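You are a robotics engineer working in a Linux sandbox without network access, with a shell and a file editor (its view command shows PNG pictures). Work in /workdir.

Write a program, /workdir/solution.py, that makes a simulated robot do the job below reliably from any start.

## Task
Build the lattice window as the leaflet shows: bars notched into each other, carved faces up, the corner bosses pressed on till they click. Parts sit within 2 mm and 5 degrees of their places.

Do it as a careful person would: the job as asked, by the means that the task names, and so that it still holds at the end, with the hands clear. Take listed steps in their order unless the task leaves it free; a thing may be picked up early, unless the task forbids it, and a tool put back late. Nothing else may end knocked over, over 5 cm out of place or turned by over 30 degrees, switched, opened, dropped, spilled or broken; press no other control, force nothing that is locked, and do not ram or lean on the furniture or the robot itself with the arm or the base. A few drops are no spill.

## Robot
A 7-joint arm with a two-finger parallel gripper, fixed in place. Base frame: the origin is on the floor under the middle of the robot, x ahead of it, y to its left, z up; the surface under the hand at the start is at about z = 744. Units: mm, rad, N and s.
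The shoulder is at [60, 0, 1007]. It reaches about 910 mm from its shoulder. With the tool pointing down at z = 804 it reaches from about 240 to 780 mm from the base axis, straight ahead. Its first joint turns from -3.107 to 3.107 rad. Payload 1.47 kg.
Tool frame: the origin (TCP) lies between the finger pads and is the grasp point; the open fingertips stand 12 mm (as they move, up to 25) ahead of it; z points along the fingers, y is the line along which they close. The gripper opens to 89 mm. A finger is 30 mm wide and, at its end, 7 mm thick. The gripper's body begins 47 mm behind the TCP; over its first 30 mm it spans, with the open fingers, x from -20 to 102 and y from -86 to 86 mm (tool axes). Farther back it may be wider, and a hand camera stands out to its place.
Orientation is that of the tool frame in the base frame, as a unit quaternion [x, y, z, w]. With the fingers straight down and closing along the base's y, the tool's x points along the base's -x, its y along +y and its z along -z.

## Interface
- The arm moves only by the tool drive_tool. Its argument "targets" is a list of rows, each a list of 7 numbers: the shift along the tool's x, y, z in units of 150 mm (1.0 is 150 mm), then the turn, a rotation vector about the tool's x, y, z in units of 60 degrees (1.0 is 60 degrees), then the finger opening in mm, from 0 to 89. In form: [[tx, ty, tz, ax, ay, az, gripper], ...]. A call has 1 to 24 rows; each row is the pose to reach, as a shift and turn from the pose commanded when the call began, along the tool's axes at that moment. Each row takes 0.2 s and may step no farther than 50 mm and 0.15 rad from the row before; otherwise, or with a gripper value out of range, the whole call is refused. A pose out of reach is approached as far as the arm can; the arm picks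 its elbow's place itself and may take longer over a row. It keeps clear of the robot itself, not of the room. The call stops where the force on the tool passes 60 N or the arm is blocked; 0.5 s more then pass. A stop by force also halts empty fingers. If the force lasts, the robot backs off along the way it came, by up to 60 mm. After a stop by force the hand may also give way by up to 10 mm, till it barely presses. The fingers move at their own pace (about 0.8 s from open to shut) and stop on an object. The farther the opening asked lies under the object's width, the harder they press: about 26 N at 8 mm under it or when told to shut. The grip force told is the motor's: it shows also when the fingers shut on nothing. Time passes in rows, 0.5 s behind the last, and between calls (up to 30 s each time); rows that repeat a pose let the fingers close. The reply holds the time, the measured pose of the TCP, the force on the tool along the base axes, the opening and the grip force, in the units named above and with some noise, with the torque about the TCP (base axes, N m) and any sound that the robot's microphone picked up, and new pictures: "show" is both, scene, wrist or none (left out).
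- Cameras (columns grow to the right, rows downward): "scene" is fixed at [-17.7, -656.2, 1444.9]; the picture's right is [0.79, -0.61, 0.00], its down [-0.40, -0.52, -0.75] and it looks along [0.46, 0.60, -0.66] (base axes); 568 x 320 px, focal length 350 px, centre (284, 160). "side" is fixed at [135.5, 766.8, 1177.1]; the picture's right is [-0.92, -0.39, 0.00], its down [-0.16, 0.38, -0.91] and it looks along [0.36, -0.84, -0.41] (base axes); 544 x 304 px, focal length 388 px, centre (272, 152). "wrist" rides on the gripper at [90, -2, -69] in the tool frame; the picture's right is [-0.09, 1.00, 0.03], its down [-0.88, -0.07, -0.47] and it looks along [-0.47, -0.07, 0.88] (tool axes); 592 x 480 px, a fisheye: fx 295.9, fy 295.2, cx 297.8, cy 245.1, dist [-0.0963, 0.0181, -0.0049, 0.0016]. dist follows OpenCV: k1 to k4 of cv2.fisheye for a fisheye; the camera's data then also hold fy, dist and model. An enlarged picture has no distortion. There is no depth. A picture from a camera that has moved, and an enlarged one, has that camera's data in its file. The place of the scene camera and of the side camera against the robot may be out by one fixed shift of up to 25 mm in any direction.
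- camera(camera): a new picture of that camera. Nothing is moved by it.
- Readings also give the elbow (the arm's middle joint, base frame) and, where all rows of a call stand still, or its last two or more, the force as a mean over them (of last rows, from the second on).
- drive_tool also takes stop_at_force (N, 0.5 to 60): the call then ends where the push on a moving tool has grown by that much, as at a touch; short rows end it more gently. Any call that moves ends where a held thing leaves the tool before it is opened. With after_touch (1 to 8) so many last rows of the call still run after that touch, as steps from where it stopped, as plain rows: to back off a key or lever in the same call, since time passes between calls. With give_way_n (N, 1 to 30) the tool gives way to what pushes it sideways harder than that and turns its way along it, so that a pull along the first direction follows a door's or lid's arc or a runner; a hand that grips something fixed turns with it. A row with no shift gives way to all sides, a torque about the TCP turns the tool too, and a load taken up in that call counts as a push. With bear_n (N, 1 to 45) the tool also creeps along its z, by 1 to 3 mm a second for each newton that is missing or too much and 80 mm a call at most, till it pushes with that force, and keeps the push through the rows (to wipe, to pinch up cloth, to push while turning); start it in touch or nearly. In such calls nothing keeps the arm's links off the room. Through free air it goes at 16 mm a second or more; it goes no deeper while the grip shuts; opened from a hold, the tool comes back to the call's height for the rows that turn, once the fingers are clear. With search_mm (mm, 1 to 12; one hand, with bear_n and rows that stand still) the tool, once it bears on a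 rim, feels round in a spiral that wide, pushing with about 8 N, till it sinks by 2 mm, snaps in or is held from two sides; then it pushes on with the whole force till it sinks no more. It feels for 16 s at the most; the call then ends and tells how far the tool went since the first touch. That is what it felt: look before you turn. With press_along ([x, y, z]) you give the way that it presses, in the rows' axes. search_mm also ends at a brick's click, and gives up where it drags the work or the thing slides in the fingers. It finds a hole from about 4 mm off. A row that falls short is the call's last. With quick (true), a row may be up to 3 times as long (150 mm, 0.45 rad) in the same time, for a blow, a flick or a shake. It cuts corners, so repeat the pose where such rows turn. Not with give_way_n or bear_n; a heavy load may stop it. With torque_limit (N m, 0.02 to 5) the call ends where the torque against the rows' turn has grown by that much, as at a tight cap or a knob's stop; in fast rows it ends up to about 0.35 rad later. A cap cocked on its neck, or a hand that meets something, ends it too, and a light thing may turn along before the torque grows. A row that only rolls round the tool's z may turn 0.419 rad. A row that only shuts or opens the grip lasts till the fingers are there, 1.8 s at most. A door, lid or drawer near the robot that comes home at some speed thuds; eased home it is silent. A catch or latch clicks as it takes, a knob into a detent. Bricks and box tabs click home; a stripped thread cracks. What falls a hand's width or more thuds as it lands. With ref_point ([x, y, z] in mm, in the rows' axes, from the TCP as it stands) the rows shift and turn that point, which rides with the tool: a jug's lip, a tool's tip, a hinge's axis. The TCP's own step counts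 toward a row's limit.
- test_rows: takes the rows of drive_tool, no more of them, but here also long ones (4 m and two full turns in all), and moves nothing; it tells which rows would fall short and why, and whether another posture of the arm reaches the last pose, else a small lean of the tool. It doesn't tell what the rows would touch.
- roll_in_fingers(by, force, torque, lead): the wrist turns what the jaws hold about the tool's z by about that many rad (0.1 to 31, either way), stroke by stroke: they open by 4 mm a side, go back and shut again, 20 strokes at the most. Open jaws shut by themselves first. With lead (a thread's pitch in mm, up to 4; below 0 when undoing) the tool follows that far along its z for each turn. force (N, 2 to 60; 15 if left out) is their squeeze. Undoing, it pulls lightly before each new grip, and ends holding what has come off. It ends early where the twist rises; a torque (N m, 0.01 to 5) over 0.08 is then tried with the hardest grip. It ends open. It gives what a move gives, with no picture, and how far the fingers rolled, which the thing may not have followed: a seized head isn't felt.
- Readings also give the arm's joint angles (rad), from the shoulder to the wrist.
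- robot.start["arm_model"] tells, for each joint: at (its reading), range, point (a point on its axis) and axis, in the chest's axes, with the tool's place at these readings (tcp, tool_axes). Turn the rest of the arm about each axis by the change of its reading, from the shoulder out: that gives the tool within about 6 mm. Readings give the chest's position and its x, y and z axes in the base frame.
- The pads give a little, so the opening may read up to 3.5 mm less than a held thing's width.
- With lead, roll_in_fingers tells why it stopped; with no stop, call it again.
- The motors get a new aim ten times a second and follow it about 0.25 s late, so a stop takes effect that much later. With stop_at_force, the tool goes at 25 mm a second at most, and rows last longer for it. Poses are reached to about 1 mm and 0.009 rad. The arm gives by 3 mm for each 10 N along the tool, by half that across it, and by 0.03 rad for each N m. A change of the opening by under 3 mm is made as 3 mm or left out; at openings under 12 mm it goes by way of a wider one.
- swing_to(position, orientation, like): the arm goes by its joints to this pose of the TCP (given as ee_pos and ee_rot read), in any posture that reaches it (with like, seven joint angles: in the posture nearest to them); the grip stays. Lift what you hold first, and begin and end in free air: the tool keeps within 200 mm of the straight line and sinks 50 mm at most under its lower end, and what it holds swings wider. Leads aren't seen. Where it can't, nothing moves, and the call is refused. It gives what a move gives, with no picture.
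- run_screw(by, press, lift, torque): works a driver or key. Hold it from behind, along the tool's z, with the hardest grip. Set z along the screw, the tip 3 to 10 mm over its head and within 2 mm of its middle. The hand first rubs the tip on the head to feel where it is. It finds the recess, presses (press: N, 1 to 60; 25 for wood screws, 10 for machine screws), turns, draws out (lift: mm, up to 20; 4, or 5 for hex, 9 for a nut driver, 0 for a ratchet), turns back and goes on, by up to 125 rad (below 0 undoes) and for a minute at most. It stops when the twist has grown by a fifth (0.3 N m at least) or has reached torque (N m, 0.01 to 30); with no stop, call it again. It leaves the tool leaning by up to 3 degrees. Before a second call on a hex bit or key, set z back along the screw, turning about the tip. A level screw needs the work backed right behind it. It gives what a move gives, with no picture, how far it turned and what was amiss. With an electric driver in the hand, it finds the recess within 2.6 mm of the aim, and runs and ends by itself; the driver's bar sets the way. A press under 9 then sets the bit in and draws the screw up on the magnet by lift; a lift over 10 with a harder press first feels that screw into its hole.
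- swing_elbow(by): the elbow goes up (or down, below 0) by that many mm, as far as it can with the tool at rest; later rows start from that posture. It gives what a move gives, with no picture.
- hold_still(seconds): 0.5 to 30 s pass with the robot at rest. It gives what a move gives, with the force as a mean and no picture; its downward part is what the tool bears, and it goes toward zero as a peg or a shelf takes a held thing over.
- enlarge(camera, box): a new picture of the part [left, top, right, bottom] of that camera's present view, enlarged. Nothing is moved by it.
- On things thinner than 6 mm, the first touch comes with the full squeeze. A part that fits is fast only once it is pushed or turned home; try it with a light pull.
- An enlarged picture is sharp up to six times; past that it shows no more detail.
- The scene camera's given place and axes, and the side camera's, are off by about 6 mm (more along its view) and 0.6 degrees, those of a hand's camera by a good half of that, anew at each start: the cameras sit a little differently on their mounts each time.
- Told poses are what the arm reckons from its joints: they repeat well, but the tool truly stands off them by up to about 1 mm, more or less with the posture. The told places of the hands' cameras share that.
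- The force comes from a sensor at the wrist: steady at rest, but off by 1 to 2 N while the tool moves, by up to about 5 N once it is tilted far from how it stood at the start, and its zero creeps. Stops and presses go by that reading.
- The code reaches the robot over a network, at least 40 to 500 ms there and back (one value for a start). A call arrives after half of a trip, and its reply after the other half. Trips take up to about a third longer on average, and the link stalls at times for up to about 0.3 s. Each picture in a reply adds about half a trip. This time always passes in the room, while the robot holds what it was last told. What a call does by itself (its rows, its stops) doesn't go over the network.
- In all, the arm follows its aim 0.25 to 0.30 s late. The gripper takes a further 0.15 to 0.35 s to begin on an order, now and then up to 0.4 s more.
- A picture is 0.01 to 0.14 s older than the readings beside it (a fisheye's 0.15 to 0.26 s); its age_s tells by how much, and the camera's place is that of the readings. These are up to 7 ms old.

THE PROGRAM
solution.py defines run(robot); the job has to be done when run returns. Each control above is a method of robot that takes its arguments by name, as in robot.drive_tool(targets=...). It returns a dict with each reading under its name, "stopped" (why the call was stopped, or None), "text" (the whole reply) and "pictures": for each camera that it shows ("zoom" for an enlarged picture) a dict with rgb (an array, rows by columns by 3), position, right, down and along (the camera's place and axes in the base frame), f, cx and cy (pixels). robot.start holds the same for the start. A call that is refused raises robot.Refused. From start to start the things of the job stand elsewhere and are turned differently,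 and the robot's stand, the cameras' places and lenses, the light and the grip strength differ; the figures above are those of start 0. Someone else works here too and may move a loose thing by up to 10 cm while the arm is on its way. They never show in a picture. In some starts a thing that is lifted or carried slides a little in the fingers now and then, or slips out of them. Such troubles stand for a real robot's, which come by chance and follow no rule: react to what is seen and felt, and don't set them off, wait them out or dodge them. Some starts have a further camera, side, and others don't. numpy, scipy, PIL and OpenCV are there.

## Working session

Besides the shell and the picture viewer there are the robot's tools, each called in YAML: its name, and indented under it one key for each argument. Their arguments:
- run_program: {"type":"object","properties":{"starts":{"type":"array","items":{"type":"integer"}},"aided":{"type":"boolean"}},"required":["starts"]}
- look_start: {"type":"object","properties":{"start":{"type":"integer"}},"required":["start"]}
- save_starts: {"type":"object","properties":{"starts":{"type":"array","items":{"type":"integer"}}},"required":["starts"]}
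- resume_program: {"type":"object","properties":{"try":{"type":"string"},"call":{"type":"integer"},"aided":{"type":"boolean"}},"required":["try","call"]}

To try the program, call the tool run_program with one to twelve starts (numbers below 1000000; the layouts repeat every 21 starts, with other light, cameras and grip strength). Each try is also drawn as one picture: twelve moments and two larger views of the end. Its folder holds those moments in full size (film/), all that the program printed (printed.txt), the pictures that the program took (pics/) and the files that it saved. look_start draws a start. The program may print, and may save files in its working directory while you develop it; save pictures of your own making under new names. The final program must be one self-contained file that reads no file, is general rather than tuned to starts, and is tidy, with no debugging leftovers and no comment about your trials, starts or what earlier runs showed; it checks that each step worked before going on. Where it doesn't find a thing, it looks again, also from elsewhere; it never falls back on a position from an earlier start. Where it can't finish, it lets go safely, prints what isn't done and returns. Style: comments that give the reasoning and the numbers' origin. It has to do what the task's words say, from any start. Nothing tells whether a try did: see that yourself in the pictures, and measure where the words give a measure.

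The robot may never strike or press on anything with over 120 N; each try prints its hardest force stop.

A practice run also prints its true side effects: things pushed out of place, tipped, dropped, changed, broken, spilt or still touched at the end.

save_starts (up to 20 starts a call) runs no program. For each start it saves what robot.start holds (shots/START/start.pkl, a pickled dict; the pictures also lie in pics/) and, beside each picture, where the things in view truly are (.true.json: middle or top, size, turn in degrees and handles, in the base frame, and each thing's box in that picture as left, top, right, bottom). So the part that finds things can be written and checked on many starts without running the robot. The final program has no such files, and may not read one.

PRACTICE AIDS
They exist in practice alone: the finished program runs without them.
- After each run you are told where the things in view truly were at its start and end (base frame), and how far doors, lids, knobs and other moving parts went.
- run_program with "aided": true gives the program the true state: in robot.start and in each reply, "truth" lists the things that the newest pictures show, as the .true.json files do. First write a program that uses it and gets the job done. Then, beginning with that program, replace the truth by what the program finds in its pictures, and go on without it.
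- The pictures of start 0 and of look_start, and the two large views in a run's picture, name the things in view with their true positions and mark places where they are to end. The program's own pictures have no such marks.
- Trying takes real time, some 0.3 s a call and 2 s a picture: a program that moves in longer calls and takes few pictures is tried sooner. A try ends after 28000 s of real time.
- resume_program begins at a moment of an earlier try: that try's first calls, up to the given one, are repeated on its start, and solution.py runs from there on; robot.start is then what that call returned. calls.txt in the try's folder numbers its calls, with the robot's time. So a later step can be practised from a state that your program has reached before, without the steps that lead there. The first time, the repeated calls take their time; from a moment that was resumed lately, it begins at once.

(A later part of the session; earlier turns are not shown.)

```bash
cd /workdir && cat src/60_scene.py src/65_plan.py
```

```text
# ----------------------------------------------------------------------------
# Looking over the bench, and getting about on it
# ----------------------------------------------------------------------------

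SURVEY_HEIGHT = 350  # of the TCP over the bench: above the leaflet and the ornaments
SURVEY = ([(440, bearing) for bearing in (-1.0, -0.5, 0.0, 0.5, 1.0)]
          + [(650, bearing) for bearing in (0.85, 0.43, 0.0, -0.43, -0.85)])  # radius, bearing
# The share of a shape's edges that a picture must bear out. Bare bench gives up to 0.25.
SURE, STILL_THERE = 0.55, 0.45  # for a new find, and for a thing where it is expected
LOOKALIKES = {DARK: (DARK, PALE), PALE: (DARK, PALE), SIDE: (SIDE, CROSS), CROSS: (SIDE, CROSS),
              CREST: (CREST,), BOSS: (BOSS,)}


class Scene:
    """What is known of the frame, the pieces and the room round them."""

    def __init__(self, arm):
        self.arm = arm
        self.shapes = kit_shapes()
        self.bench_z = ROUGH_BENCH_Z
        self.frame = self.surroundings = None
        self.loose, self.built = [], []
        self.load = None  # the piece in the fingers, with its pose in the tool frame

    def others(self, piece=None):
        return [other for other in (self.frame, *self.built, *self.loose) if other is not piece]

    def blockers(self, piece):
        """What is near enough to the piece to hide some of it."""
        near = [(other.shape, other.pose) for other in self.others(piece)
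                if other.gap(piece.skin).min() < 40]
        return near + ([(self.load.shape, self.arm.pose @ self.load.pose)] if self.load else [])

    def missing(self):
        kinds = [piece.kind for piece in self.built + self.loose]
        return [kind for kind, count in KIT.items() if kinds.count(kind) < count]

    # -- getting about

    def fits(self, tool, opening, things):
        """Whether the hand is clear of the bench and of these things."""
        hand = Piece("hand", hand_shape(round(opening), True), tool)
        skin = np.vstack([hand.corners, hand.skin])
        for thing in things:
            near = skin[np.linalg.norm(skin - thing.middle, axis=1) < thing.shape.size.max() + 30]
            if len(near) and min(thing.gap(near).min(), hand.gap(thing.skin).min()) < 0:
                return False
        return skin[:, 2].min() > self.bench_z

    def way_cost(self, way):
        tools = np.array(way)
        cost = len(way) + self.surroundings.crowding(tools).sum() / 3
        cost += 100 * sum(self.arm.spare_reach(tool) < 3 for tool in way)
        if self.load:
            corners = np.array([carry(tool, self.load.corners[::4]) for tool in way])
            cost += np.maximum(20 - self.surroundings.room(corners).min(1), 0).sum()
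            # Nothing is carried where it couldn't be fetched back: off the bench, or,
            # for a boss, over the lattice, whose meshes are as wide as it is.
            cost += 5 * (self.surroundings.from_edge(corners.mean(1)) < 30).sum()
            if self.load.kind == BOSS:
                over = carry(inverse(self.frame.pose), corners.mean(1))[:, :2]
                cost += np.clip(130 - np.abs(over).max(1) / self.frame.shape.scale, 0, 60).sum() / 8
        return cost

    def go(self, goal, wary=False):
        """Takes the best of a few ways round the shoulder; a load goes low and slowly."""
        arm, ground = self.arm, Ground(self.others(), self.bench_z)
        pace, margin = (25, 50 if wary else 10) if self.load else (40, 25)
        way = [arm.aim] + min((arm.arc(arm.aim, goal, pace, via)
                               for via in (None, *range(240, 640, 30))), key=self.way_cost)
        body = np.vstack([hand_shape(round(arm.opening), True).skin,
                          *([self.load.skin] if self.load else [])])
        z = ndimage.maximum_filter1d(
            [tool[2, 3] + max(margin - ground.headroom(carry(tool, body)), 0) for tool in way], 3)
        z = np.minimum(np.maximum.accumulate(z), np.maximum.accumulate(z[::-1])[::-1])  # no dips
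        rows = np.arange(len(z))
        z = (z - 15 * np.abs(rows - rows[:, None])).max(1)  # 15 mm a row at the steepest
        way = [at_height(tool, height) for tool, height in zip(way, z)]
        arm.drive(arm.line(arm.aim, way[0], pace) + way[1:] + arm.line(way[-1], goal, pace))
        arm.raise_elbow()

    def vantage(self, point, like, distance):
        """A tool pose, turned like the given one, from which the camera sees the point."""
        arm, ground = self.arm, Ground(self.others(), self.bench_z)
        # 0.25 rad off the tool's z is midway between the fingertips and the picture's top.
        spot = arm.mount[:3, 3] + distance * np.array([-np.sin(0.25), 0, np.cos(0.25)])
        tool, bearing = shift(*point - carry(like, spot)) @ like, arm.bearing(point)
        headroom = ground.headroom(carry(tool, hand_shape(FULL_OPEN, True).skin))
        tool = shift(z=max(30 - headroom, 0)) @ tool
        for _ in range(20):  # what is far off is looked at from the robot's side
            if arm.spare_reach(tool) < 15:
                tool = turn_about(point, (0.05 * np.sin(bearing), -0.05 * np.cos(bearing))) @ tool
        return tool

    def look_down_on(self, point, twist, distance):
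        like = hand_pose(0, 0, 0, self.arm.bearing(point) + twist)
        self.go(self.vantage(point, like, distance))

    # -- the frame

    def overview(self, radius, bearing):
        """A wide picture from high up, the hand leant so that the camera looks down."""
        arm, height = self.arm, self.bench_z + SURVEY_HEIGHT
        lean = np.interp(radius, (400, 650), (0.1, 0.4))
        arm.fly(arm.from_polar(radius, bearing, height, 0,
                               lean * np.sin(bearing), -lean * np.cos(bearing)), height)
        arm.straighten()
        return arm.view(carry(arm.pose @ arm.mount, [(-66, -85, 100), (66, 47, 100)]))

    def find_frame(self):
        """Finds the frame and calibrates the wrist camera on it."""
        shape = self.shapes[FRAME]
        for radius, bearing in sorted(SURVEY, key=lambda spot: (spot[0], abs(spot[1]))):
            view, matches = self.overview(radius, bearing), []
            for scale in np.arange(0.86, 1.15, 0.033):  # steps of 3 mm at the frame's rim
                shape.scale = scale
                matches.append((*match_frame(shape, view, self.bench_z), scale))
            _, pose, shape.scale = max(matches, key=lambda match: match[0])
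            pose, score = rough_frame_fit(shape, pose, view)
            print("frame", pose[:3, 3], score)  # DBG
            if score > STILL_THERE and self.calibrate_on(pose):
                return
        raise Setback("the frame is nowhere to be seen")

    def calibrate_on(self, pose):
        """Views from all round tell the camera's offset, near and far ones the kit's scale."""
        arm, shape, views = self.arm, self.shapes[FRAME], []
        middle = carry(pose, (0, 0, FRAME_TOP))
        for twist, pitch, distance in ((0, 0.4, 420), (1.3, 0.4, 270), (2.5, 0, 350),
                                       (1.5, -0.3, 330), (0, -0.1, 280), (-1.3, 0.4, 400),
                                       (-2.5, 0, 270), (-1.5, -0.3, 330)):
            tool = hand_pose(0, 0, 0, arm.bearing(middle) + twist) @ turn(y=pitch)
            arm.fly(shift(*middle - carry(tool @ arm.mount, (0, 0, distance))) @ tool,
                    self.bench_z + 100)
            view = arm.view(around(middle, 170))
            seen, score = rough_frame_fit(shape, pose, view)
            print("  cal", offset(pose, seen)[:3], round(score, 2))  # DBG
            if score > STILL_THERE:
                view.align(seen, pose)
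                views.append(view)
        if len(views) < 6:
            return False
        pose, arm.mount = calibrate(shape, pose, views, arm.mount)
        for other in self.shapes.values():
            other.scale = shape.scale
        self.frame, self.bench_z = Piece(FRAME, shape, pose), pose[2, 3]
        print("calibrated", pose[:3, 3], round(yaw_of(pose), 3), round(shape.scale, 4), offset(arm.told_mount, arm.mount) * MM, np.std([offset(arm.mount, v.mount)[:3] for v in views], 0))  # DBG
        return True

    def touch_bench(self):
        """Sets the camera's heights by a touch of the bench inside the frame."""
        arm, opening = self.arm, 20
        x, y = self.frame.pose[:2, 3]
        down = hand_pose(x, y, self.bench_z + tip_reach(opening), arm.bearing((x, y)) - np.pi / 2)
        arm.grip = opening
        arm.fly(shift(z=50) @ down, self.bench_z + 100)
        arm.feel(shift(z=8) @ down, 5, pace=5)
        touched = arm.feel(shift(z=-5) @ down, 3, pace=1)
        arm.rest()
        error = arm.pose[2, 3] - down[2, 3]
        print("touch", round(error, 2), arm.force)  # DBG
        arm.move(shift(z=80) @ down)
        if not touched or error > 6:
            raise Setback("the bench isn't at the height that the pictures gave")
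        arm.mount = shift(z=-error) @ arm.mount
        self.frame.pose = shift(z=error) @ self.frame.pose
        self.bench_z += error

    def move_frame(self, pose):
        for piece in self.built:
            piece.pose = pose @ inverse(self.frame.pose) @ piece.pose
        self.frame.pose = pose

    def fit_frame(self, guess, view):
        frame = self.frame
        blockers = [(piece.shape, guess @ inverse(frame.pose) @ piece.pose) for piece in self.built]
        blockers += [(self.load.shape, self.arm.pose @ self.load.pose)] if self.load else []
        level = shift(*guess[:2, 3], self.bench_z) @ turn(z=yaw_of(guess))
        freedom = (3, 3, 0.2, 0.0003, 0.0003, 0.02)
        pose, score = fit(frame.shape, level, [view], freedom, 1.5, blockers)
        if score < 0.7:
            pose, score = best_of([(pose, score),
                                   level_fit(frame.shape, level, [view], 6, blockers, freedom)])
        print("   frame", (offset(frame.pose, pose) * MM)[[0, 1, 2, 5]], round(score, 2))  # DBG
        record("frame", score, [view], [Piece(FRAME, frame.shape, pose)], blockers, level)  # DBG
        return pose, score

    def track_frame(self, view):
        """Follows the frame, which lies loose and shifts a little."""
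        pose, score = self.fit_frame(self.frame.pose, view)
        if score < STILL_THERE:
            raise Setback("the frame is no longer where it lay")
        self.move_frame(pose)

    def refind_frame(self):
        for twist in (0, 1.2, -1.2):
            self.look_down_on(self.frame.middle, twist, 420)
            view = self.arm.view(around(self.frame.middle, 260))
            guesses = self.frame.pose, match_frame(self.frame.shape, view, self.bench_z)[1]
            pose, score = best_of(self.fit_frame(guess, view) for guess in guesses)
            if score > STILL_THERE:
                self.move_frame(pose)
                return
        raise Setback("the frame is nowhere to be seen")

    # -- the loose pieces

    def survey(self):
        """Looks over the whole bench for the pieces and for what stands in the way."""
        self.arm.grip = FULL_OPEN
        spots = carry(self.frame.pose, plan_points((-500, -100), (500, 230), 15, 0).reshape(-1, 3))
        views, masks = [], []
        for radius, bearing in SURVEY:
            views.append(self.overview(radius, bearing))
            masks.append(bench_mask(views[-1], self.bench_z, spots[:, :2]))
            self.spot_upright(views[-1], masks[-1])
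        self.surroundings = Surroundings(views, masks, self.others(), self.bench_z)

    def adopt(self, piece):
        if piece.score > SURE and not any(piece.overlaps(other) or other.overlaps(piece)
                                          for other in self.others()):
            self.loose.append(piece)

    def spot_upright(self, view, mask):
        """Picks out likely pieces in a wide picture and checks each in an enlarged one."""
        cell, middle = 1.7, view.rays(np.array(view.rgb.shape[:2]) / 2)
        middle = view.eye + middle * (self.bench_z - view.eye[2]) / middle[2]
        points = plan_points(middle - 290, middle + 290, cell, self.bench_z + 13)
        field, likely = plan_field(view, points, cell), []
        rub_out(field, points, cell, view, [(thing.shape, thing.pose) for thing in self.others()])
        for kind in self.missing():
            shape = self.shapes[kind]
            for match, x, y, yaw in plan_matches(field, points, cell, shape, np.eye(4),
                                                 PERIOD[kind], 2 * KIT[kind] + 3):
                likely.append(Piece(kind, shape, shift(x, y, self.bench_z) @ turn(z=yaw), match))
        for guess in sorted(likely, key=lambda piece: -piece.score * piece.shape.size[0] ** 0.3):
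            if (guess.score < 0.36 or any(guess.overlaps(other) for other in self.others())
                    or sample(view.free(), view.project(guess.skin)[None]).mean() < 0.95
                    or sample(mask, view.project(around(guess.skin, 30))[None]).mean() < 0.1
                    or unit(view.eye - guess.middle)[2] < 0.8):
                continue
            close = self.arm.view(around(guess.corners, 15 + guess.shape.size[0] / 8))
            reach, blockers = 11 if guess.shape.is_long else 4, self.blockers(guess)
            fits = [Piece(kind, self.shapes[kind],
                          *level_fit(self.shapes[kind], guess.pose, [close], reach, blockers))
                    for kind in LOOKALIKES[guess.kind]]
            # A pale bar bears out much of a dark one's plainer outline, but not the other way.
            piece = max(fits, key=lambda piece: piece.score - 0.1 * (piece.kind == DARK))
            print("  spot", guess.kind, guess.pose[:2, 3], round(guess.score, 2), "->", piece.kind, piece.middle, np.array([p.score for p in fits]))  # DBG
            self.adopt(piece)

    def confirm(self, piece):
        """Measures a loose piece afresh, or forgets it if it is no longer there."""
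        view = self.arm.view(around(piece.corners, 12 + piece.shape.size[0] / 10))
        pose, score = level_fit(piece.shape, piece.pose, [view], 4, self.blockers(piece))
        print("  confirm", piece.kind, piece.middle, (offset(piece.pose, pose) * MM)[[0, 1, 2, 5]], round(score, 2))  # DBG
        record("confirm", score, [view], [Piece(piece.kind, piece.shape, pose)], self.blockers(piece), piece.pose)  # DBG
        if score > STILL_THERE:
            piece.pose, piece.score = pose, score
        else:
            self.loose.remove(piece)
        return score > STILL_THERE

    def search(self, place, twist):
        """Looks round a place for the missing pieces, which may lie on any face or on others."""
        arm, place = self.arm, np.r_[place[:2], self.bench_z]
        arm.grip = FULL_OPEN
        self.look_down_on(place, twist, 390)
        arm.straighten()
        view = arm.view(around(place, 200))
        for piece in list(self.loose):
            if (np.linalg.norm(piece.middle - place) < 200
                    and sample(view.free(), view.project(piece.skin)[None]).mean() > 0.9):
< truncated lines 276-289 >
...iddle, "up", pose[2, :3], "low", round(piece.corners[:, 2].min() - self.bench_z, 1), round(guess.score, 2), round(piece.score, 2))  # DBG
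            record("second", piece.score, [second, first], [piece], self.blockers(piece), guess.pose)  # DBG
            if piece.corners[:, 2].min() > self.bench_z - 2.5:
                fits.append(piece)
        # The plain underside is borne out by a carved face too, so upright wins a near tie.
        for piece in sorted(fits, key=lambda piece: -piece.score - 0.03 * piece.pose[2, 2]):
            if piece.kind in self.missing():
                self.adopt(piece)

    def settle(self, piece, views):
        """Scores a freely fitted piece, and lays it flat on the bench if that fits as well."""
        shape, blockers = piece.shape, self.blockers(piece)

        def score(pose):
            return np.mean([agreement(shape, pose, [view], blockers) for view in views])

        piece.score = score(piece.pose)
        flat = shift(*piece.middle[:2], self.bench_z) @ shape.resting(piece.levelled())
        if np.abs(carry(flat, shape.corners) - piece.corners).max() < 6:
            flat, _ = level_fit(shape, flat, views, 2, blockers)
            if score(flat) > piece.score - 0.1:
                piece.pose, piece.score = flat, max(score(flat), piece.score)
        return piece

    def rough_guesses(self, view, place):
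        """The best few poses for the missing pieces, each with an enlarged picture."""
        cell, likely = 1.5, []
        known = [(thing.shape, thing.pose) for thing in self.others()]
        for top in (13, 27, 41):  # on the bench, on another piece, on the frame
            points = plan_points(place - 220, place + 220, cell, self.bench_z + top)
            field = plan_field(view, points, cell)
            rub_out(field, points, cell, view, known)
            for kind, roll in itertools.product(self.missing(), (0, np.pi / 2, np.pi)):
                shape = self.shapes[kind]
                rest = shape.resting(turn(x=roll))
                z = self.bench_z + max(top - carry(rest, shape.corners)[:, 2].max(), 0)
                period = 2 * np.pi if roll == np.pi / 2 else PERIOD[kind]
                likely += [Piece(kind, shape, shift(x, y, z) @ turn(z=yaw) @ rest, match) for
                           match, x, y, yaw in plan_matches(field, points, cell, shape, rest,
                                                            period, 3)]
        guesses, closes = [], []
        for kind in self.missing():
            for guess in sorted((piece for piece in likely if piece.kind == kind),
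                                key=lambda piece: -piece.score)[:14]:
                close = next((close for other, close in closes if other == kind
                              and close.holds(close.project(guess.corners), 10).all()), None)
                if close is None:
                    close = self.arm.view(around(guess.corners, 15 + guess.shape.size[0] / 8))
                    closes.append((kind, close))
                piece = Piece(kind, guess.shape, *free_fit(guess.shape, guess.pose, [close],
                                                           close.eye, self.blockers(guess)))
                print("  rough", kind, guess.middle, guess.pose[2, :3], round(guess.score, 2), "->", piece.middle, piece.pose[2, :3], round(piece.score, 2))  # DBG
                if piece.score > 0.35 and not any(map(piece.overlaps, self.others())):
                    guesses.append((piece, close))
        return sorted(guesses, key=lambda guess: -guess[0].score)[:8]


# ----------------------------------------------------------------------------
# Planning: where a piece belongs, how to take it and where to set it down
# ----------------------------------------------------------------------------

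SQUARE_TURNS = [turn(*vector) for vector in Rotation.create_group("O").as_rotvec()]
ROUND_TURNS = [turn(z=angle) for angle in np.arange(12) * np.pi / 6]
RELEASE_GAP = 7  # mm by which the fingers open to let go; more would touch the neighbours
UPRIGHT, ON_END, ASTRAY = 0, 1, 2  # so many quarter turns from lying right


class Seat:
    """A piece's place on the frame.

    depth: how far over its place the piece starts to engage. drop: how far
    over it the piece has to be let go, as the fingers can't follow farther.
    """

    def __init__(self, kind, x, y, z, yaw, depth, drop=0.0):
        self.kind, self.place, self.yaw = kind, np.array([x, y, z], float), yaw
        self.depth, self.drop = depth, drop
        self.piece = None

    def poses(self, frame):
        """The poses in which a piece sits right here."""
        pose = frame.pose @ shift(*self.place * frame.shape.scale) @ turn(z=self.yaw)
        return [pose @ spin for spin in ROUND_TURNS[::{BOSS: 1, CREST: 12}.get(self.kind, 6)]]

    def miss(self, piece, frame):
        """How far the piece's ends are, at worst, beside and over their places."""
        ends = [(side * piece.shape.size[0] / 2 * (self.kind != BOSS), 0, z)
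                for side in (-1, 1) for z in (0, piece.shape.size[2] / 2)]
        misses = [carry(piece.pose, ends) - carry(pose, ends) for pose in self.poses(frame)]
        return min((np.linalg.norm(miss[:, :2], axis=1).max(), np.abs(miss[:, 2]).max())
                   for miss in misses)


def leaflet_seats():
    """The leaflet's steps 2 to 7, in its order; step 1 is the frame."""
    across, slot, pin = np.pi / 2, FRAME_TOP - SLOT_FLOOR, PIN_TOP - FRAME_TOP
    return ([Seat(DARK, 0, y, SLOT_FLOOR, 0, slot) for y in SLOTS]
            + [Seat(PALE, x, 0, SLOT_FLOOR, across, slot, drop=7.5) for x in SLOTS]
            + [Seat(CREST, 0, CREST_Y, FRAME_TOP, 0, PEG_TOP - FRAME_TOP)]
            + [Seat(SIDE, x, 0, FRAME_TOP, across, pin) for x in (-PIN, PIN)]
            + [Seat(CROSS, 0, y, FRAME_TOP, 0, pin - 6) for y in (-PIN, PIN)]
            + [Seat(BOSS, x, y, MOULDING_TOP, 0, PIN_TOP - MOULDING_TOP)
               for x in (-PIN, PIN) for y in (-PIN, PIN)])


def attitude(shape, pose):
    """How a piece lies.

    Near the bench the hand can turn a piece over only about the line along which
    the fingers close. So a bar on its side is first stood on end and taken anew.
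    """
    up = pose[2, :3]
    if up[2] > 0.71:
        return UPRIGHT
    return ON_END if (abs(up[0]) > 0.71 if shape.is_long else up[2] > -0.71) else ASTRAY


class Grasp:
    """A way to take a piece.

    facing: turns the piece's axes into ones with z up and y the line of closing.
    along, tips: where the middle of the fingertips is, off its middle and over its underside.
    """

    def __init__(self, shape, facing, along, tips, pitch, roll, spare):
        self.facing, self.roll = facing, roll
        lying = shape.resting(facing)
        points = carry(lying, shape.edges[:, :3] * shape.scale)
        _, self.width, height = np.ptp(carry(lying, shape.corners), axis=0)
        self.opening = self.width / np.cos(roll) + 7 * abs(roll) + spare
        lowest = 16 * np.sin(abs(pitch)) + (self.opening / 2 + 8) * np.sin(abs(roll)) + 1
        tips = max(tips, lowest, height - 18)
        tool = (shift(along, 0, (height + tips) / 2) @ turn(x=roll) @ shift(z=(tips - height) / 2)
                @ turn(y=pitch) @ shift(z=tip_reach(self.width)) @ FINGERS_DOWN)
        self.held = inverse(tool) @ lying
        # How far the piece's two sides reach into the pads, which are 30 mm wide.
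        x, _, z = carry(inverse(tool), points).T
        depth = np.minimum(tip_reach(self.width) - z, 15 - np.abs(x))
        self.bite = min(depth[side * points[:, 1] > self.width / 2 - 0.15].max()
                        for side in (-1, 1))


class Planner:
    def __init__(self, scene):
        self.scene, self.arm = scene, scene.arm
        self.random = np.random.default_rng(0)
        self.whim = 0.0  # raised after setbacks, so that the same plan isn't tried over and over

    def strain(self, tool):
        """What speaks against a pose: a twisted wrist, a stretched arm, tall things near."""
        return (abs(self.arm.polar(tool)[3]) / 20 + max(15 - self.arm.spare_reach(tool), 0) / 25
                + self.scene.surroundings.crowding(tool[None])[0] / 60)

    def facings(self, piece):
        """The turns that lay the piece as it lies now, with a width that the fingers span."""
        up = piece.pose[2, :3]
        if piece.kind == BOSS and abs(up[2]) > 0.71:
            return [spin @ turn(x=np.pi * (up[2] < 0)) for spin in ROUND_TURNS]
        turns = sorted(SQUARE_TURNS, key=lambda facing: -facing[2, :3] @ up)[:4]
        return [facing for facing in turns if np.abs(facing[1, :3]) @ piece.shape.size < 70
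                and (piece.shape.is_long or abs(facing[1, 2]) < 0.5)]

    def best_grasp(self, piece, tips, pitches, rolls, purpose):
        """The cheapest grasp for which `purpose` gives a cost and an outcome, not None."""
        scene, arm, shape = self.scene, self.arm, piece.shape
        lying = shape.is_long and abs(piece.pose[2, 0]) < 0.71
        alongs = np.arange(-88, 89, 8) * shape.scale if lying else (-10, -5, 0, 5, 10)
        options = [(abs(along) / 100 + abs(pitch) + 3 * abs(roll) + 0.3 * (spare < 8)
                    + self.whim * self.random.random(), facing, along, pitch, roll, spare)
                   for facing, along, pitch, roll, spare in itertools.product(
                       self.facings(piece), alongs, pitches, rolls, (12, 5))]
        best = np.inf, None, None
        for cost, facing, along, pitch, roll, spare in sorted(options, key=lambda one: one[0]):
            if cost >= best[0]:
                break
            grasp = Grasp(shape, facing, along, tips, pitch, roll, spare)
            tool = piece.pose @ inverse(grasp.held)
            if grasp.bite < 3.5 or not arm.suits(tool):
                continue
            cost += max(8 - grasp.bite, 0) / 10 + self.strain(tool)
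            if cost >= best[0] or not scene.fits(tool, grasp.opening, scene.others()):
                continue
            extra, outcome = purpose(grasp)
            if outcome is not None and cost + extra < best[0] and arm.can_reach(tool):
                best = cost + extra, grasp, outcome
                grasp.text = f"along {along:.0f} pitch {pitch:.2f} roll {roll:.2f} spare {spare} bite {grasp.bite:.1f} cost {best[0]:.2f} twist {arm.polar(tool)[3]:.1f}"  # DBG
        return best[1:]

    def seating(self, seat, held, width, slack=0.0):
        """The cost and the pose of the best way to bring a piece, so held, to its seat."""
        scene, arm, frame = self.scene, self.arm, self.scene.frame
        options = []
        for pose in seat.poses(frame):
            tool = shift(z=seat.drop * frame.shape.scale + slack) @ pose @ inverse(held)
            # The camera should look along the lintel or the sill, not out over the bench.
            outlook = abs(carry(inverse(frame.pose) @ tool, (60, 0, 0))[0])
            options.append((outlook / 150 + self.strain(tool), pose, tool))
        for cost, pose, tool in sorted(options, key=lambda one: one[0]):
            if arm.suits(tool) and scene.fits(tool, width + RELEASE_GAP, [frame, *scene.built]):
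                return cost, pose
        return np.inf, None

    def for_seat(self, piece, seat):
        """A square grasp with which the piece can go straight to the seat, or None."""
        if attitude(piece.shape, piece.pose) != UPRIGHT:
            return None
        tips = (2.5 + seat.drop) * piece.shape.scale
        return self.best_grasp(piece, tips, [0], [0],
                               lambda grasp: self.seating(seat, grasp.held, grasp.width))[0]

    def for_bench(self, piece):
        """A grasp, and the way to lay the piece down, that bring it nearer or turn it over."""
        shape, now = piece.shape, attitude(piece.shape, piece.pose)
        if now == UPRIGHT:
            return self.best_grasp(piece, 2, np.arange(-9, 10) * 0.1, np.arange(-10, 11) * 0.06,
                                   lambda grasp: (0, shape.resting(np.eye(4))))

        def quarter_turn(grasp):
            for side in (-1, 1):
                rest = shape.resting(turn(y=side * np.pi / 2) @ grasp.facing)
                hand = hand_shape(round(grasp.opening), True).corners
                z = carry(rest @ inverse(grasp.held), hand)[:, 2]
                fall = max(-z[hand[:, 2] > 0].min(), 0)  # if the fingertips land first
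                if attitude(shape, rest) < now and fall < 8 and z[hand[:, 2] < -40].min() > 6:
                    # To stand a bar up, its length has to be in the camera's sight.
                    return fall / 5 + 2 * (shape.is_long and now == ASTRAY) * (
                        grasp.held[0, 3] < 25), rest
            return np.inf, None

        return self.best_grasp(piece, 2, np.arange(-8, 9) * np.pi / 16, [0], quarter_turn)

    def free_spot(self, rest, seat):
        """A pose on the bare bench for the load, from which it can be taken on."""
        scene, arm, load = self.scene, self.arm, self.scene.load
        ground, surroundings = Ground(scene.others(), scene.bench_z), scene.surroundings
        places = plan_points(MAP_LOW, MAP_HIGH, 20, scene.bench_z).reshape(-1, 3)
        radius = np.linalg.norm((places - arm.shoulder)[:, :2], axis=1)
        places = places[(radius > 330) & (radius < 660)]
        poses = np.array([turn(z=yaw) @ rest for yaw in np.arange(16) * np.pi / 8])[:, None]
        poses = (poses + np.array([shift(*place) - np.eye(4) for place in places])).reshape(-1, 4, 4)
        tools, skin = poses @ inverse(load.pose), load.shape.skin[::5]
        points = np.einsum("nij,kj->nki", poses[:, :3, :3], skin) + poses[:, None, :3, 3]
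        turning = Rotation.from_matrix(tools[:, :3, :3] @ arm.pose[:3, :3].T).magnitude()
        spacing = np.minimum(ground.spacing(points), surroundings.room(points) - 15).min(1)
        spacing = np.minimum(spacing, surroundings.from_edge(points).min(1) - 30)
        cost = (np.maximum(45 - spacing, 0) ** 2 / 150 + surroundings.crowding(tools) / 20
                + np.linalg.norm((tools - arm.pose)[:, :2, 3], axis=1) / 200 + turning / 2)
        fallback = None
        for _ in range(60):
            best = cost.argmin()
            pose, tool = poses[best], tools[best]
            cost[(np.abs(tools - tool) < (0.01, 0.01, 0.01, 50)).all((1, 2))] = np.inf
            if (arm.suits(tool) and scene.fits(shift(z=8) @ tool, arm.opening + 16, scene.others())
                    and arm.can_reach(tool)):
                piece = Piece(load.kind, load.shape, pose)
                if (self.for_seat(piece, seat) if attitude(load.shape, pose) == UPRIGHT
                        else self.for_bench(piece)[0]):
                    return pose
                fallback = pose if fallback is None else fallback
        if fallback is None:
            raise Setback("there is no free spot on the bench")
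        return fallback
```

```bash
cd /workdir && cat src/50_bench.py src/55_room.py dev/tail_dbg.py dev/tail1.py dev/dig.py dev/ed.py
```

```text
# ----------------------------------------------------------------------------
# What lies on the bench
# ----------------------------------------------------------------------------

KIT = {DARK: 4, PALE: 4, CREST: 1, SIDE: 2, CROSS: 2, BOSS: 4}
PERIOD = {DARK: np.pi, PALE: np.pi, SIDE: np.pi, CROSS: np.pi, CREST: 2 * np.pi, BOSS: 0.0}
ROUGH_BENCH_Z = 744.0  # the task's figure, used only to aim the first pictures
LEVEL = (5, 5, 0.02, 0.001, 0.001, 0.05)  # freedom of a thing that lies flat on the bench
ANYHOW = (5, 5, 5, 0.2, 0.2, 0.2)


class Piece:
    def __init__(self, kind, shape, pose, score=0.0):
        self.kind, self.shape, self.pose, self.score = kind, shape, pose, score
        self.setbacks = 0

    @property
    def middle(self):
        return carry(self.pose, (0, 0, self.shape.size[2] / 2))

    @property
    def corners(self):
        return carry(self.pose, self.shape.corners)

    @property
    def skin(self):
        return carry(self.pose, self.shape.skin)

    def levelled(self):
        """Its rotation, tipped onto the nearest face (or, for the round boss, its rim)."""
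        up = self.pose[2, :3]
        face = up * (np.abs(up) == np.abs(up).max())
        if self.kind == BOSS and abs(up[2]) < 0.71:
            face = up * (1, 1, 0)
        return turn(*-lean_of(self.pose[:3, :3] @ unit(face))) @ turn(*rotvec(self.pose))

    def gap(self, points):
        return self.shape.gap(self.pose, points)

    def overlaps(self, other):
        """Whether the two take up the same room, judged by points well inside this one."""
        core = (self.shape.skin - (0, 0, self.shape.size[2] / 2)) * (0.9, 0.3, 0.3)
        return np.mean(other.gap(self.middle + core @ self.pose[:3, :3].T) < 0.5) > 0.2


def around(points, margin):
    """The points, each spread out level by the margin."""
    spread = margin * np.array([(1, 0, 0), (-1, 0, 0), (0, 1, 0), (0, -1, 0)])
    return (np.reshape(points, (-1, 1, 3)) + spread).reshape(-1, 3)


def best_of(fits):
    return max(fits, key=lambda pose_and_score: pose_and_score[1])


def best_fit(shape, pose, views, steps, slack, freedom, others=()):
    """Searches the nudges in the first view, then fits the best few in all views."""
    return best_of(fit(shape, start, views, freedom, 1.5 * slack, others)
                   for start in best_nudges(shape, pose, views[0], steps, slack, others, 3))


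def slide_fit(shape, result, views, freedom, others):
    """Notches and carving repeat, so a long piece is tried at whole pitches from a fit."""
    pitches = (32, 16.8) if shape.size[1] < shape.size[2] else (36.5,)  # a bar's, a moulding's
    for _ in range(5):
        slid = best_of(fit(shape, result[0] @ shift(side * pitch * shape.scale), views, freedom,
                           1.5, others) for pitch in pitches for side in (-1, 1))
        if slid[1] <= result[1]:
            break
        result = slid
    return result


def level_fit(shape, pose, views, reach, others=(), freedom=LEVEL):
    """Fits a shape whose height and tilt are known, within `reach` mm of the pose."""
    slack = reach / 5
    radius = np.ptp(carry(pose, shape.corners), axis=0)[:2].max() / 2
    spin = None if shape.solids[0].kind == ROUNDED else (0.6 * reach / radius, slack / radius)
    steps = steps_grid((reach, slack), (reach, slack), None, None, None, spin)
    steps = (steps.reshape(-1, 2, 3) @ pose[:3, :3]).reshape(-1, 6)
    freedom = (np.reshape(freedom, (2, 3)) @ np.abs(pose[:3, :3])).ravel()
    if shape.is_long and abs(pose[2, 0]) < 0.05:
        steps = steps_grid((40, 1.2), (reach, 1), None, None, None, (0.03, 0.01))
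        steps = (steps.reshape(-1, 2, 3) @ (turn(z=-yaw_of(pose)) @ pose)[:3, :3]).reshape(-1, 6)
        result = best_fit(shape, pose, views, steps, 1.1, freedom, others)
        return slide_fit(shape, result, views, freedom, others) if result[1] > 0.3 else result
    return best_fit(shape, pose, views, steps, slack, freedom, others)


def free_fit(shape, pose, views, eye, others):
    """Fits a shape that may lie anyhow, and has so far been seen only from `eye`.

    That leaves its distance open, and for a long one how it slopes toward the eye.
    """
    sight = unit(carry(inverse(pose), eye))
    moves = np.zeros((6, 6))
    moves[0, 0], moves[2, :3], moves[5, 3:] = 1, sight, sight
    moves[1, :3] = moves[4, 3:] = unit(np.cross(sight, (1, 0, 0)))
    if len(views) > 1:
        spans = None, None, (14, 1), None, (0.1, 0.0125) if shape.is_long else None, None
    elif shape.is_long:
        spans = (40, 1.6), (3, 1.5), (10, 5), None, (0.3, 0.1), (0.015, 0.015)
    else:
        spans = (4, 1), (4, 1), (10, 10), None, None, None
    pose, _ = best_fit(shape, pose, views, steps_grid(*spans) @ moves, 1.5, ANYHOW, others)
    return fit(shape, pose, views, ANYHOW, 1.5, others)


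def held_fit(shape, held, view):
    """Fits a shape between the pads, where it can only slide in their plane and swing."""
    def searched(slides, freedom):
        steps = [offset(held, shift(*slide[:3]) @ turn_about((0, 0, 18), slide[3:]) @ held)
                 for slide in slides]
        return best_fit(shape, view.tool @ held, [view], np.array(steps), 1.2, freedom)

    def own(*freedom):
        return (np.reshape(freedom, (2, 3)) @ (np.abs(held[:3, :3]) > 0.3)).ravel()

    if not shape.is_long:
        # One camera can't tell a small piece's distance or swing: any slide shows along x.
        return searched(steps_grid((12, 0.6), None, None, None, None, None),
                        own(1.5, 0.1, 0.005, 0.001, 0.001, 0.003))
    result = fit(shape, view.tool @ held, [view], own(2, 0.05, 2, 0.001, 0.05, 0.001), 1.5)
    if result[1] < 0.8:
        slid = searched(steps_grid((12, 1.2), None, (8, 1), None, (0.3, 0.015), None),
                        own(2, 0.3, 2, 0.02, 0.05, 0.02))
        if slid[1] > result[1] + 0.1:
            return slid
    return result


def match_frame(shape, view, bench_z):
    """How well, and where, the frame best matches a wide picture."""
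    cell = 3.0
    points = plan_points(view.eye[:2] - 330, view.eye[:2] + 330, cell, bench_z + FRAME_TOP)
    field = plan_field(view, points, cell)
    score, x, y, yaw = plan_matches(field, points, cell, shape, np.eye(4), 2 * np.pi, 1)[0]
    return score, shift(x, y, bench_z) @ turn(z=yaw)


def rough_frame_fit(shape, pose, view):
    """Before the calibration, scale and distance are confounded: the guess may be 40 mm out."""
    freedom = (9, 9, 20, 0.01, 0.01, 0.03)
    steps = steps_grid((20, 4), (20, 4), (48, 4), None, None, None)
    pose, _ = best_fit(shape, pose, [view], steps, 4, freedom)
    steps = steps_grid((3, 1), (3, 1), (9, 3), None, None, (0.016, 0.008))
    return best_fit(shape, pose, [view], steps, 1, freedom)


def calibrate(shape, pose, views, mount):
    """Solves for the frame's pose and scale and for the camera's true mount together.

    Each view comes with a mount of its own that lays the frame on its picture.
    These are drawn toward the common one, to within the 0.2 mm and 0.5 mrad
    by which the arm's reckoning varies between neighbouring postures.
    """
    count, told = len(views), mount
    prior = np.r_[20, 20, 20, 0.001, 0.001, 0.1, 0.1, [6] * 3, [0.015] * 3,
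                  ([0.2] * 3 + [0.0005] * 3) * count]
    for reach in (5, 5, 4, 3, 2.5, 2.5):
        blocks = []
        for k, view in enumerate(views):
            rates, miss, weight = edge_equations(visible_edges(shape, pose, view), shape.scale,
                                                 pose, view, reach)
            own = np.kron(np.eye(count)[k], rates[:, 7:])
            blocks.append((np.hstack([rates, own]), miss, 0.1 * weight))
        drift = np.concatenate([(0, 0, 0), lean_of(pose[:3, 2]) @ pose[:2, :2], (0, 0),
                                offset(told, mount), *(offset(mount, view.mount) for view in views)])
        step = robust_step(*map(np.concatenate, zip(*blocks)), reach / 3, prior, drift)
        pose, mount = nudged(pose, step), nudged(mount, step[7:])
        shape.scale += step[6]
        for view, own in zip(views, step[13:].reshape(-1, 6)):
            view.mount = nudged(view.mount, step[7:13] + own)
    return pose, mount


# ----------------------------------------------------------------------------
# The room to move in
# ----------------------------------------------------------------------------

MAP_LOW, MAP_HIGH = np.array([100.0, -900.0]), np.array([1150.0, 900.0])  # covers the arm's reach
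# Balls (x, y, z, radius) round the fingers, gripper, camera and wrist, with 15 mm to spare.
HAND_BALLS = np.array([(0, 0, 0, 45), (0, -30, -65, 55), (0, 30, -65, 55), (90, 0, -80, 45),
                       (0, 0, -150, 65), (0, 0, -240, 75)], float)


def look_up(grid, cell, points):
    index = np.moveaxis((points[..., :2] - MAP_LOW) / cell, -1, 0)[::-1]
    return ndimage.map_coordinates(grid, index, order=1, mode="nearest")


def bench_mask(view, bench_z, spots):
    """The pixels that have the bench's colour, taken as the commonest one at the spots."""
    tone = np.log(cv2.GaussianBlur(view.rgb.astype(np.float32), (0, 0), 2) + 8)
    tone = np.dstack([tone[..., 0] - tone[..., 1], tone[..., 1] - tone[..., 2], tone.mean(2)])
    pixels = view.project(np.column_stack([spots, np.full(len(spots), bench_z)]))[None]
    shown = sample(view.free(), pixels)[0] > 0.99
    if not shown.any():
        return np.zeros(tone.shape[:2], np.float32)
    usual = np.median(sample(tone, pixels)[0][shown], axis=0)
    spread = (0.04 + 0.15 * abs(usual[0]), 0.05 + 0.25 * abs(usual[1]), 0.45)
    return (np.abs(tone - usual) < spread).all(2) * view.free()


class Surroundings:
    """Where tall things (the leaflet, ornaments) may stand.

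    A 10 mm cube of space is free if some view shows bare bench, or a flat
    piece of the kit, through it or through one beneath it.
    """

    CELL = 10.0

    def __init__(self, views, masks, pieces, bench_z):
        self.origin = np.r_[MAP_LOW, bench_z]
        ground = plan_points(self.origin, MAP_HIGH, self.CELL, bench_z)
        cubes = np.concatenate([ground + (0, 0, self.CELL * k) for k in range(30)])
        free = np.zeros(cubes.shape[:2], bool)
        votes = np.zeros(ground.shape[:2])
        for view, mask in zip(views, masks):
            mask = cv2.morphologyEx(mask, cv2.MORPH_OPEN, np.ones((7, 7)))
            for piece in pieces:
                outline = np.clip(view.project(around(piece.corners, 12)), -2e4, 2e4)
                cv2.fillConvexPoly(mask, cv2.convexHull(outline.astype(np.int32)), 1)
            free |= sample(mask * view.free(), view.project(cubes)) > 0.5
            votes += sample((2 * mask - 1) * view.free(), view.project(ground))
        top = cv2.morphologyEx(np.uint8(votes > 0), cv2.MORPH_OPEN, np.ones((5, 5)))
        labels = cv2.connectedComponents(top)[1]
        largest = labels == np.bincount(labels[labels > 0], minlength=1).argmax()
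        top = cv2.fillConvexPoly(0 * top, cv2.convexHull(cv2.findNonZero(np.uint8(largest))), 1)
        self.inland = ndimage.distance_transform_edt(top) * self.CELL
        taken = np.cumprod(~free.reshape(30, *top.shape), axis=0) * (self.inland > 25)
        taken *= taken[4]  # what is lower than 40 mm is a stain or a shadow
        taken[0, 0, 0] = 1
        self.distance = (ndimage.distance_transform_edt(1 - taken) - 0.5) * self.CELL

    def room(self, points):
        """How far each point is from the nearest tall thing."""
        index = np.moveaxis((points - self.origin) / self.CELL, -1, 0)[::-1]
        return ndimage.map_coordinates(self.distance, index, order=1, mode="nearest")

    def from_edge(self, points):
        """How far each point lies in from the bench's edge."""
        return look_up(self.inland, self.CELL, points)

    def crowding(self, tools):
        """By how many mm, in sum, the hand comes too near tall things at each of these poses."""
        balls = np.einsum("nij,kj->nki", tools[:, :3, :3], HAND_BALLS[:, :3]) + tools[:, None, :3, 3]
        return np.maximum(HAND_BALLS[:, 3] - self.room(balls), 0).sum(1)


class Ground:
    """A plan of the frame and the pieces: how high they reach and how far off they are."""

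    CELL = 5.0

    def __init__(self, things, bench_z):
        tops = np.zeros(plan_points(MAP_LOW, MAP_HIGH, self.CELL, 0).shape[:2], np.float32)
        bodies = [carry(thing.pose, solid.corners * thing.shape.scale)
                  for thing in things for solid in thing.shape.solids]
        for corners in sorted(bodies, key=lambda corners: corners[:, 2].max()):
            outline = np.rint((corners[:, :2] - MAP_LOW) / self.CELL).astype(np.int32)
            cv2.fillConvexPoly(tops, cv2.convexHull(outline), float(corners[:, 2].max() - bench_z))
        self.gaps = ndimage.distance_transform_edt(tops == 0) * self.CELL
        self.tops = cv2.dilate(tops, np.ones((5, 5))) + bench_z

    def spacing(self, points):
        return look_up(self.gaps, self.CELL, points)

    def headroom(self, points):
        """How far the points, at the least, are over what lies within 10 mm of them."""
        return (points[:, 2] - look_up(self.tops, self.CELL, points)).min()

import pickle
np.set_printoptions(precision=2,suppress=True,linewidth=200)
MM=np.array([1,1,1,1e3,1e3,1e3]); _n=[0]
def record(tag,score,views,pieces,blockers,first):
    _n[0]+=1
    d=dict(tag=tag,score=score,first=first,scale=pieces[0].shape.scale,pieces=[(p.kind,p.pose) for p in pieces],
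           blockers=[(len(s.edges),p) for s,p in blockers],
           views=[dict(png=cv2.imencode('.png',v.rgb,[cv2.IMWRITE_PNG_COMPRESSION,1])[1].tobytes(),f=v.f,centre=v.centre,tool=v.tool,mount=v.mount,opening=2*(np.abs(v.hand.solids[1].corners[:,1]).min()+.5)) for v in views])
    pickle.dump(d,open('rec.pkl','ab')); print('   #%d'%_n[0])
_run=run
import time as _time
def run(robot):
    t=_time.process_time()
    _run(robot)
    print('cpu',round(_time.process_time()-t)); print(' '*1500)
# dig.py RUN [start] [all]: only the odd steps of a run
import sys,glob,re
def nums(s): return [float(x) for x in re.findall(r'-?\d+\.?\d*',s)]
for d in sorted(glob.glob(f'/workdir/runs/{int(sys.argv[1]):03d}_start'+(sys.argv[2] if len(sys.argv)>2 else '*'))):
    t=re.sub(r'\n\s+#',' #',open(d+'/printed.txt').read()); t=re.sub(r' +',' ',t).replace('[ ','[').replace(' ]',']')
    print('==',d.split('/')[-1])
    for i,b in enumerate(t.split('\nPICK ')):
        L=[l.strip() for l in b.split('\n') if l.strip()]; out=[]; nleft=0
        for l in L[i>0:]:
            k=l.split()[0]; v=nums(l.split('#')[0]); odd=True
            if k in('spot','rough','home','elbow','cal','->'): odd=k=='cal' and v[-1]<.65
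            elif k=='frame': odd=v[-1]<.6 or (i and max(map(abs,v[:2]))>1.5)
            elif k=='confirm': odd=v[-1]<.63 or max(map(abs,v[3:5]))>3
            elif k=='grip': odd=abs(v[0]-v[1])>1.5 or max(map(abs,v[2:5]))>3
            elif k=='load': odd=v[-1]<.72 or max(map(abs,v[:3]))>2.5 or max(map(abs,v[3:6]))>30
            elif k=='left': nleft+=1; odd=nleft>2
            elif k=='inspect': odd=v[-1]<.65 or v[0]>1.3 or v[1]>(2.6 if b.startswith('boss') else 1.2)
            elif k=='touch': odd=not(b.startswith('boss') and .8<v[0]<2.3)
            elif k=='pressed': odd=not(b.startswith('boss') and abs(v[0])<.9 and v[3]<40)
            elif k=='heard': odd='snap' not in l
            elif k=='second': odd=v[-1]>.5
            elif k=='calibrated': l=' '.join(l.split()[:6])
            elif k=='put': l=l.split('] [')[0]+']'+str(v[5])
            if odd or len(sys.argv)>3: out.append(re.sub(r'(\d\d\d)\.\d*',r'\1',l)[:170])
        h=re.sub(r'(\d\d+)\.\d*',r'\1',L[0]).replace(' pitch 0.00','').replace(' roll 0.00','').replace(' spare 12','').replace(' att 0','').replace(' along 0','')
        if out or ' bench ' in h: print((h+' :: ' if i else '')+' | '.join(out))
import glob
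def sub(p,a,b,n=1):
    p=glob.glob(f'/workdir/src/{p}*')[0]; s=open(p).read(); assert s.count(a)==n,(p,a,s.count(a)); open(p,'w').write(s.replace(a,b))
def cut(p,a,z,b):
    "replace from a up to (not including) z"
    p=glob.glob(f'/workdir/src/{p}*')[0]; s=open(p).read(); assert s.count(a)==1,(p,a,s.count(a)); i=s.index(a); j=s.index(z,i+len(a)); open(p,'w').write(s[:i]+b+s[j:])
```

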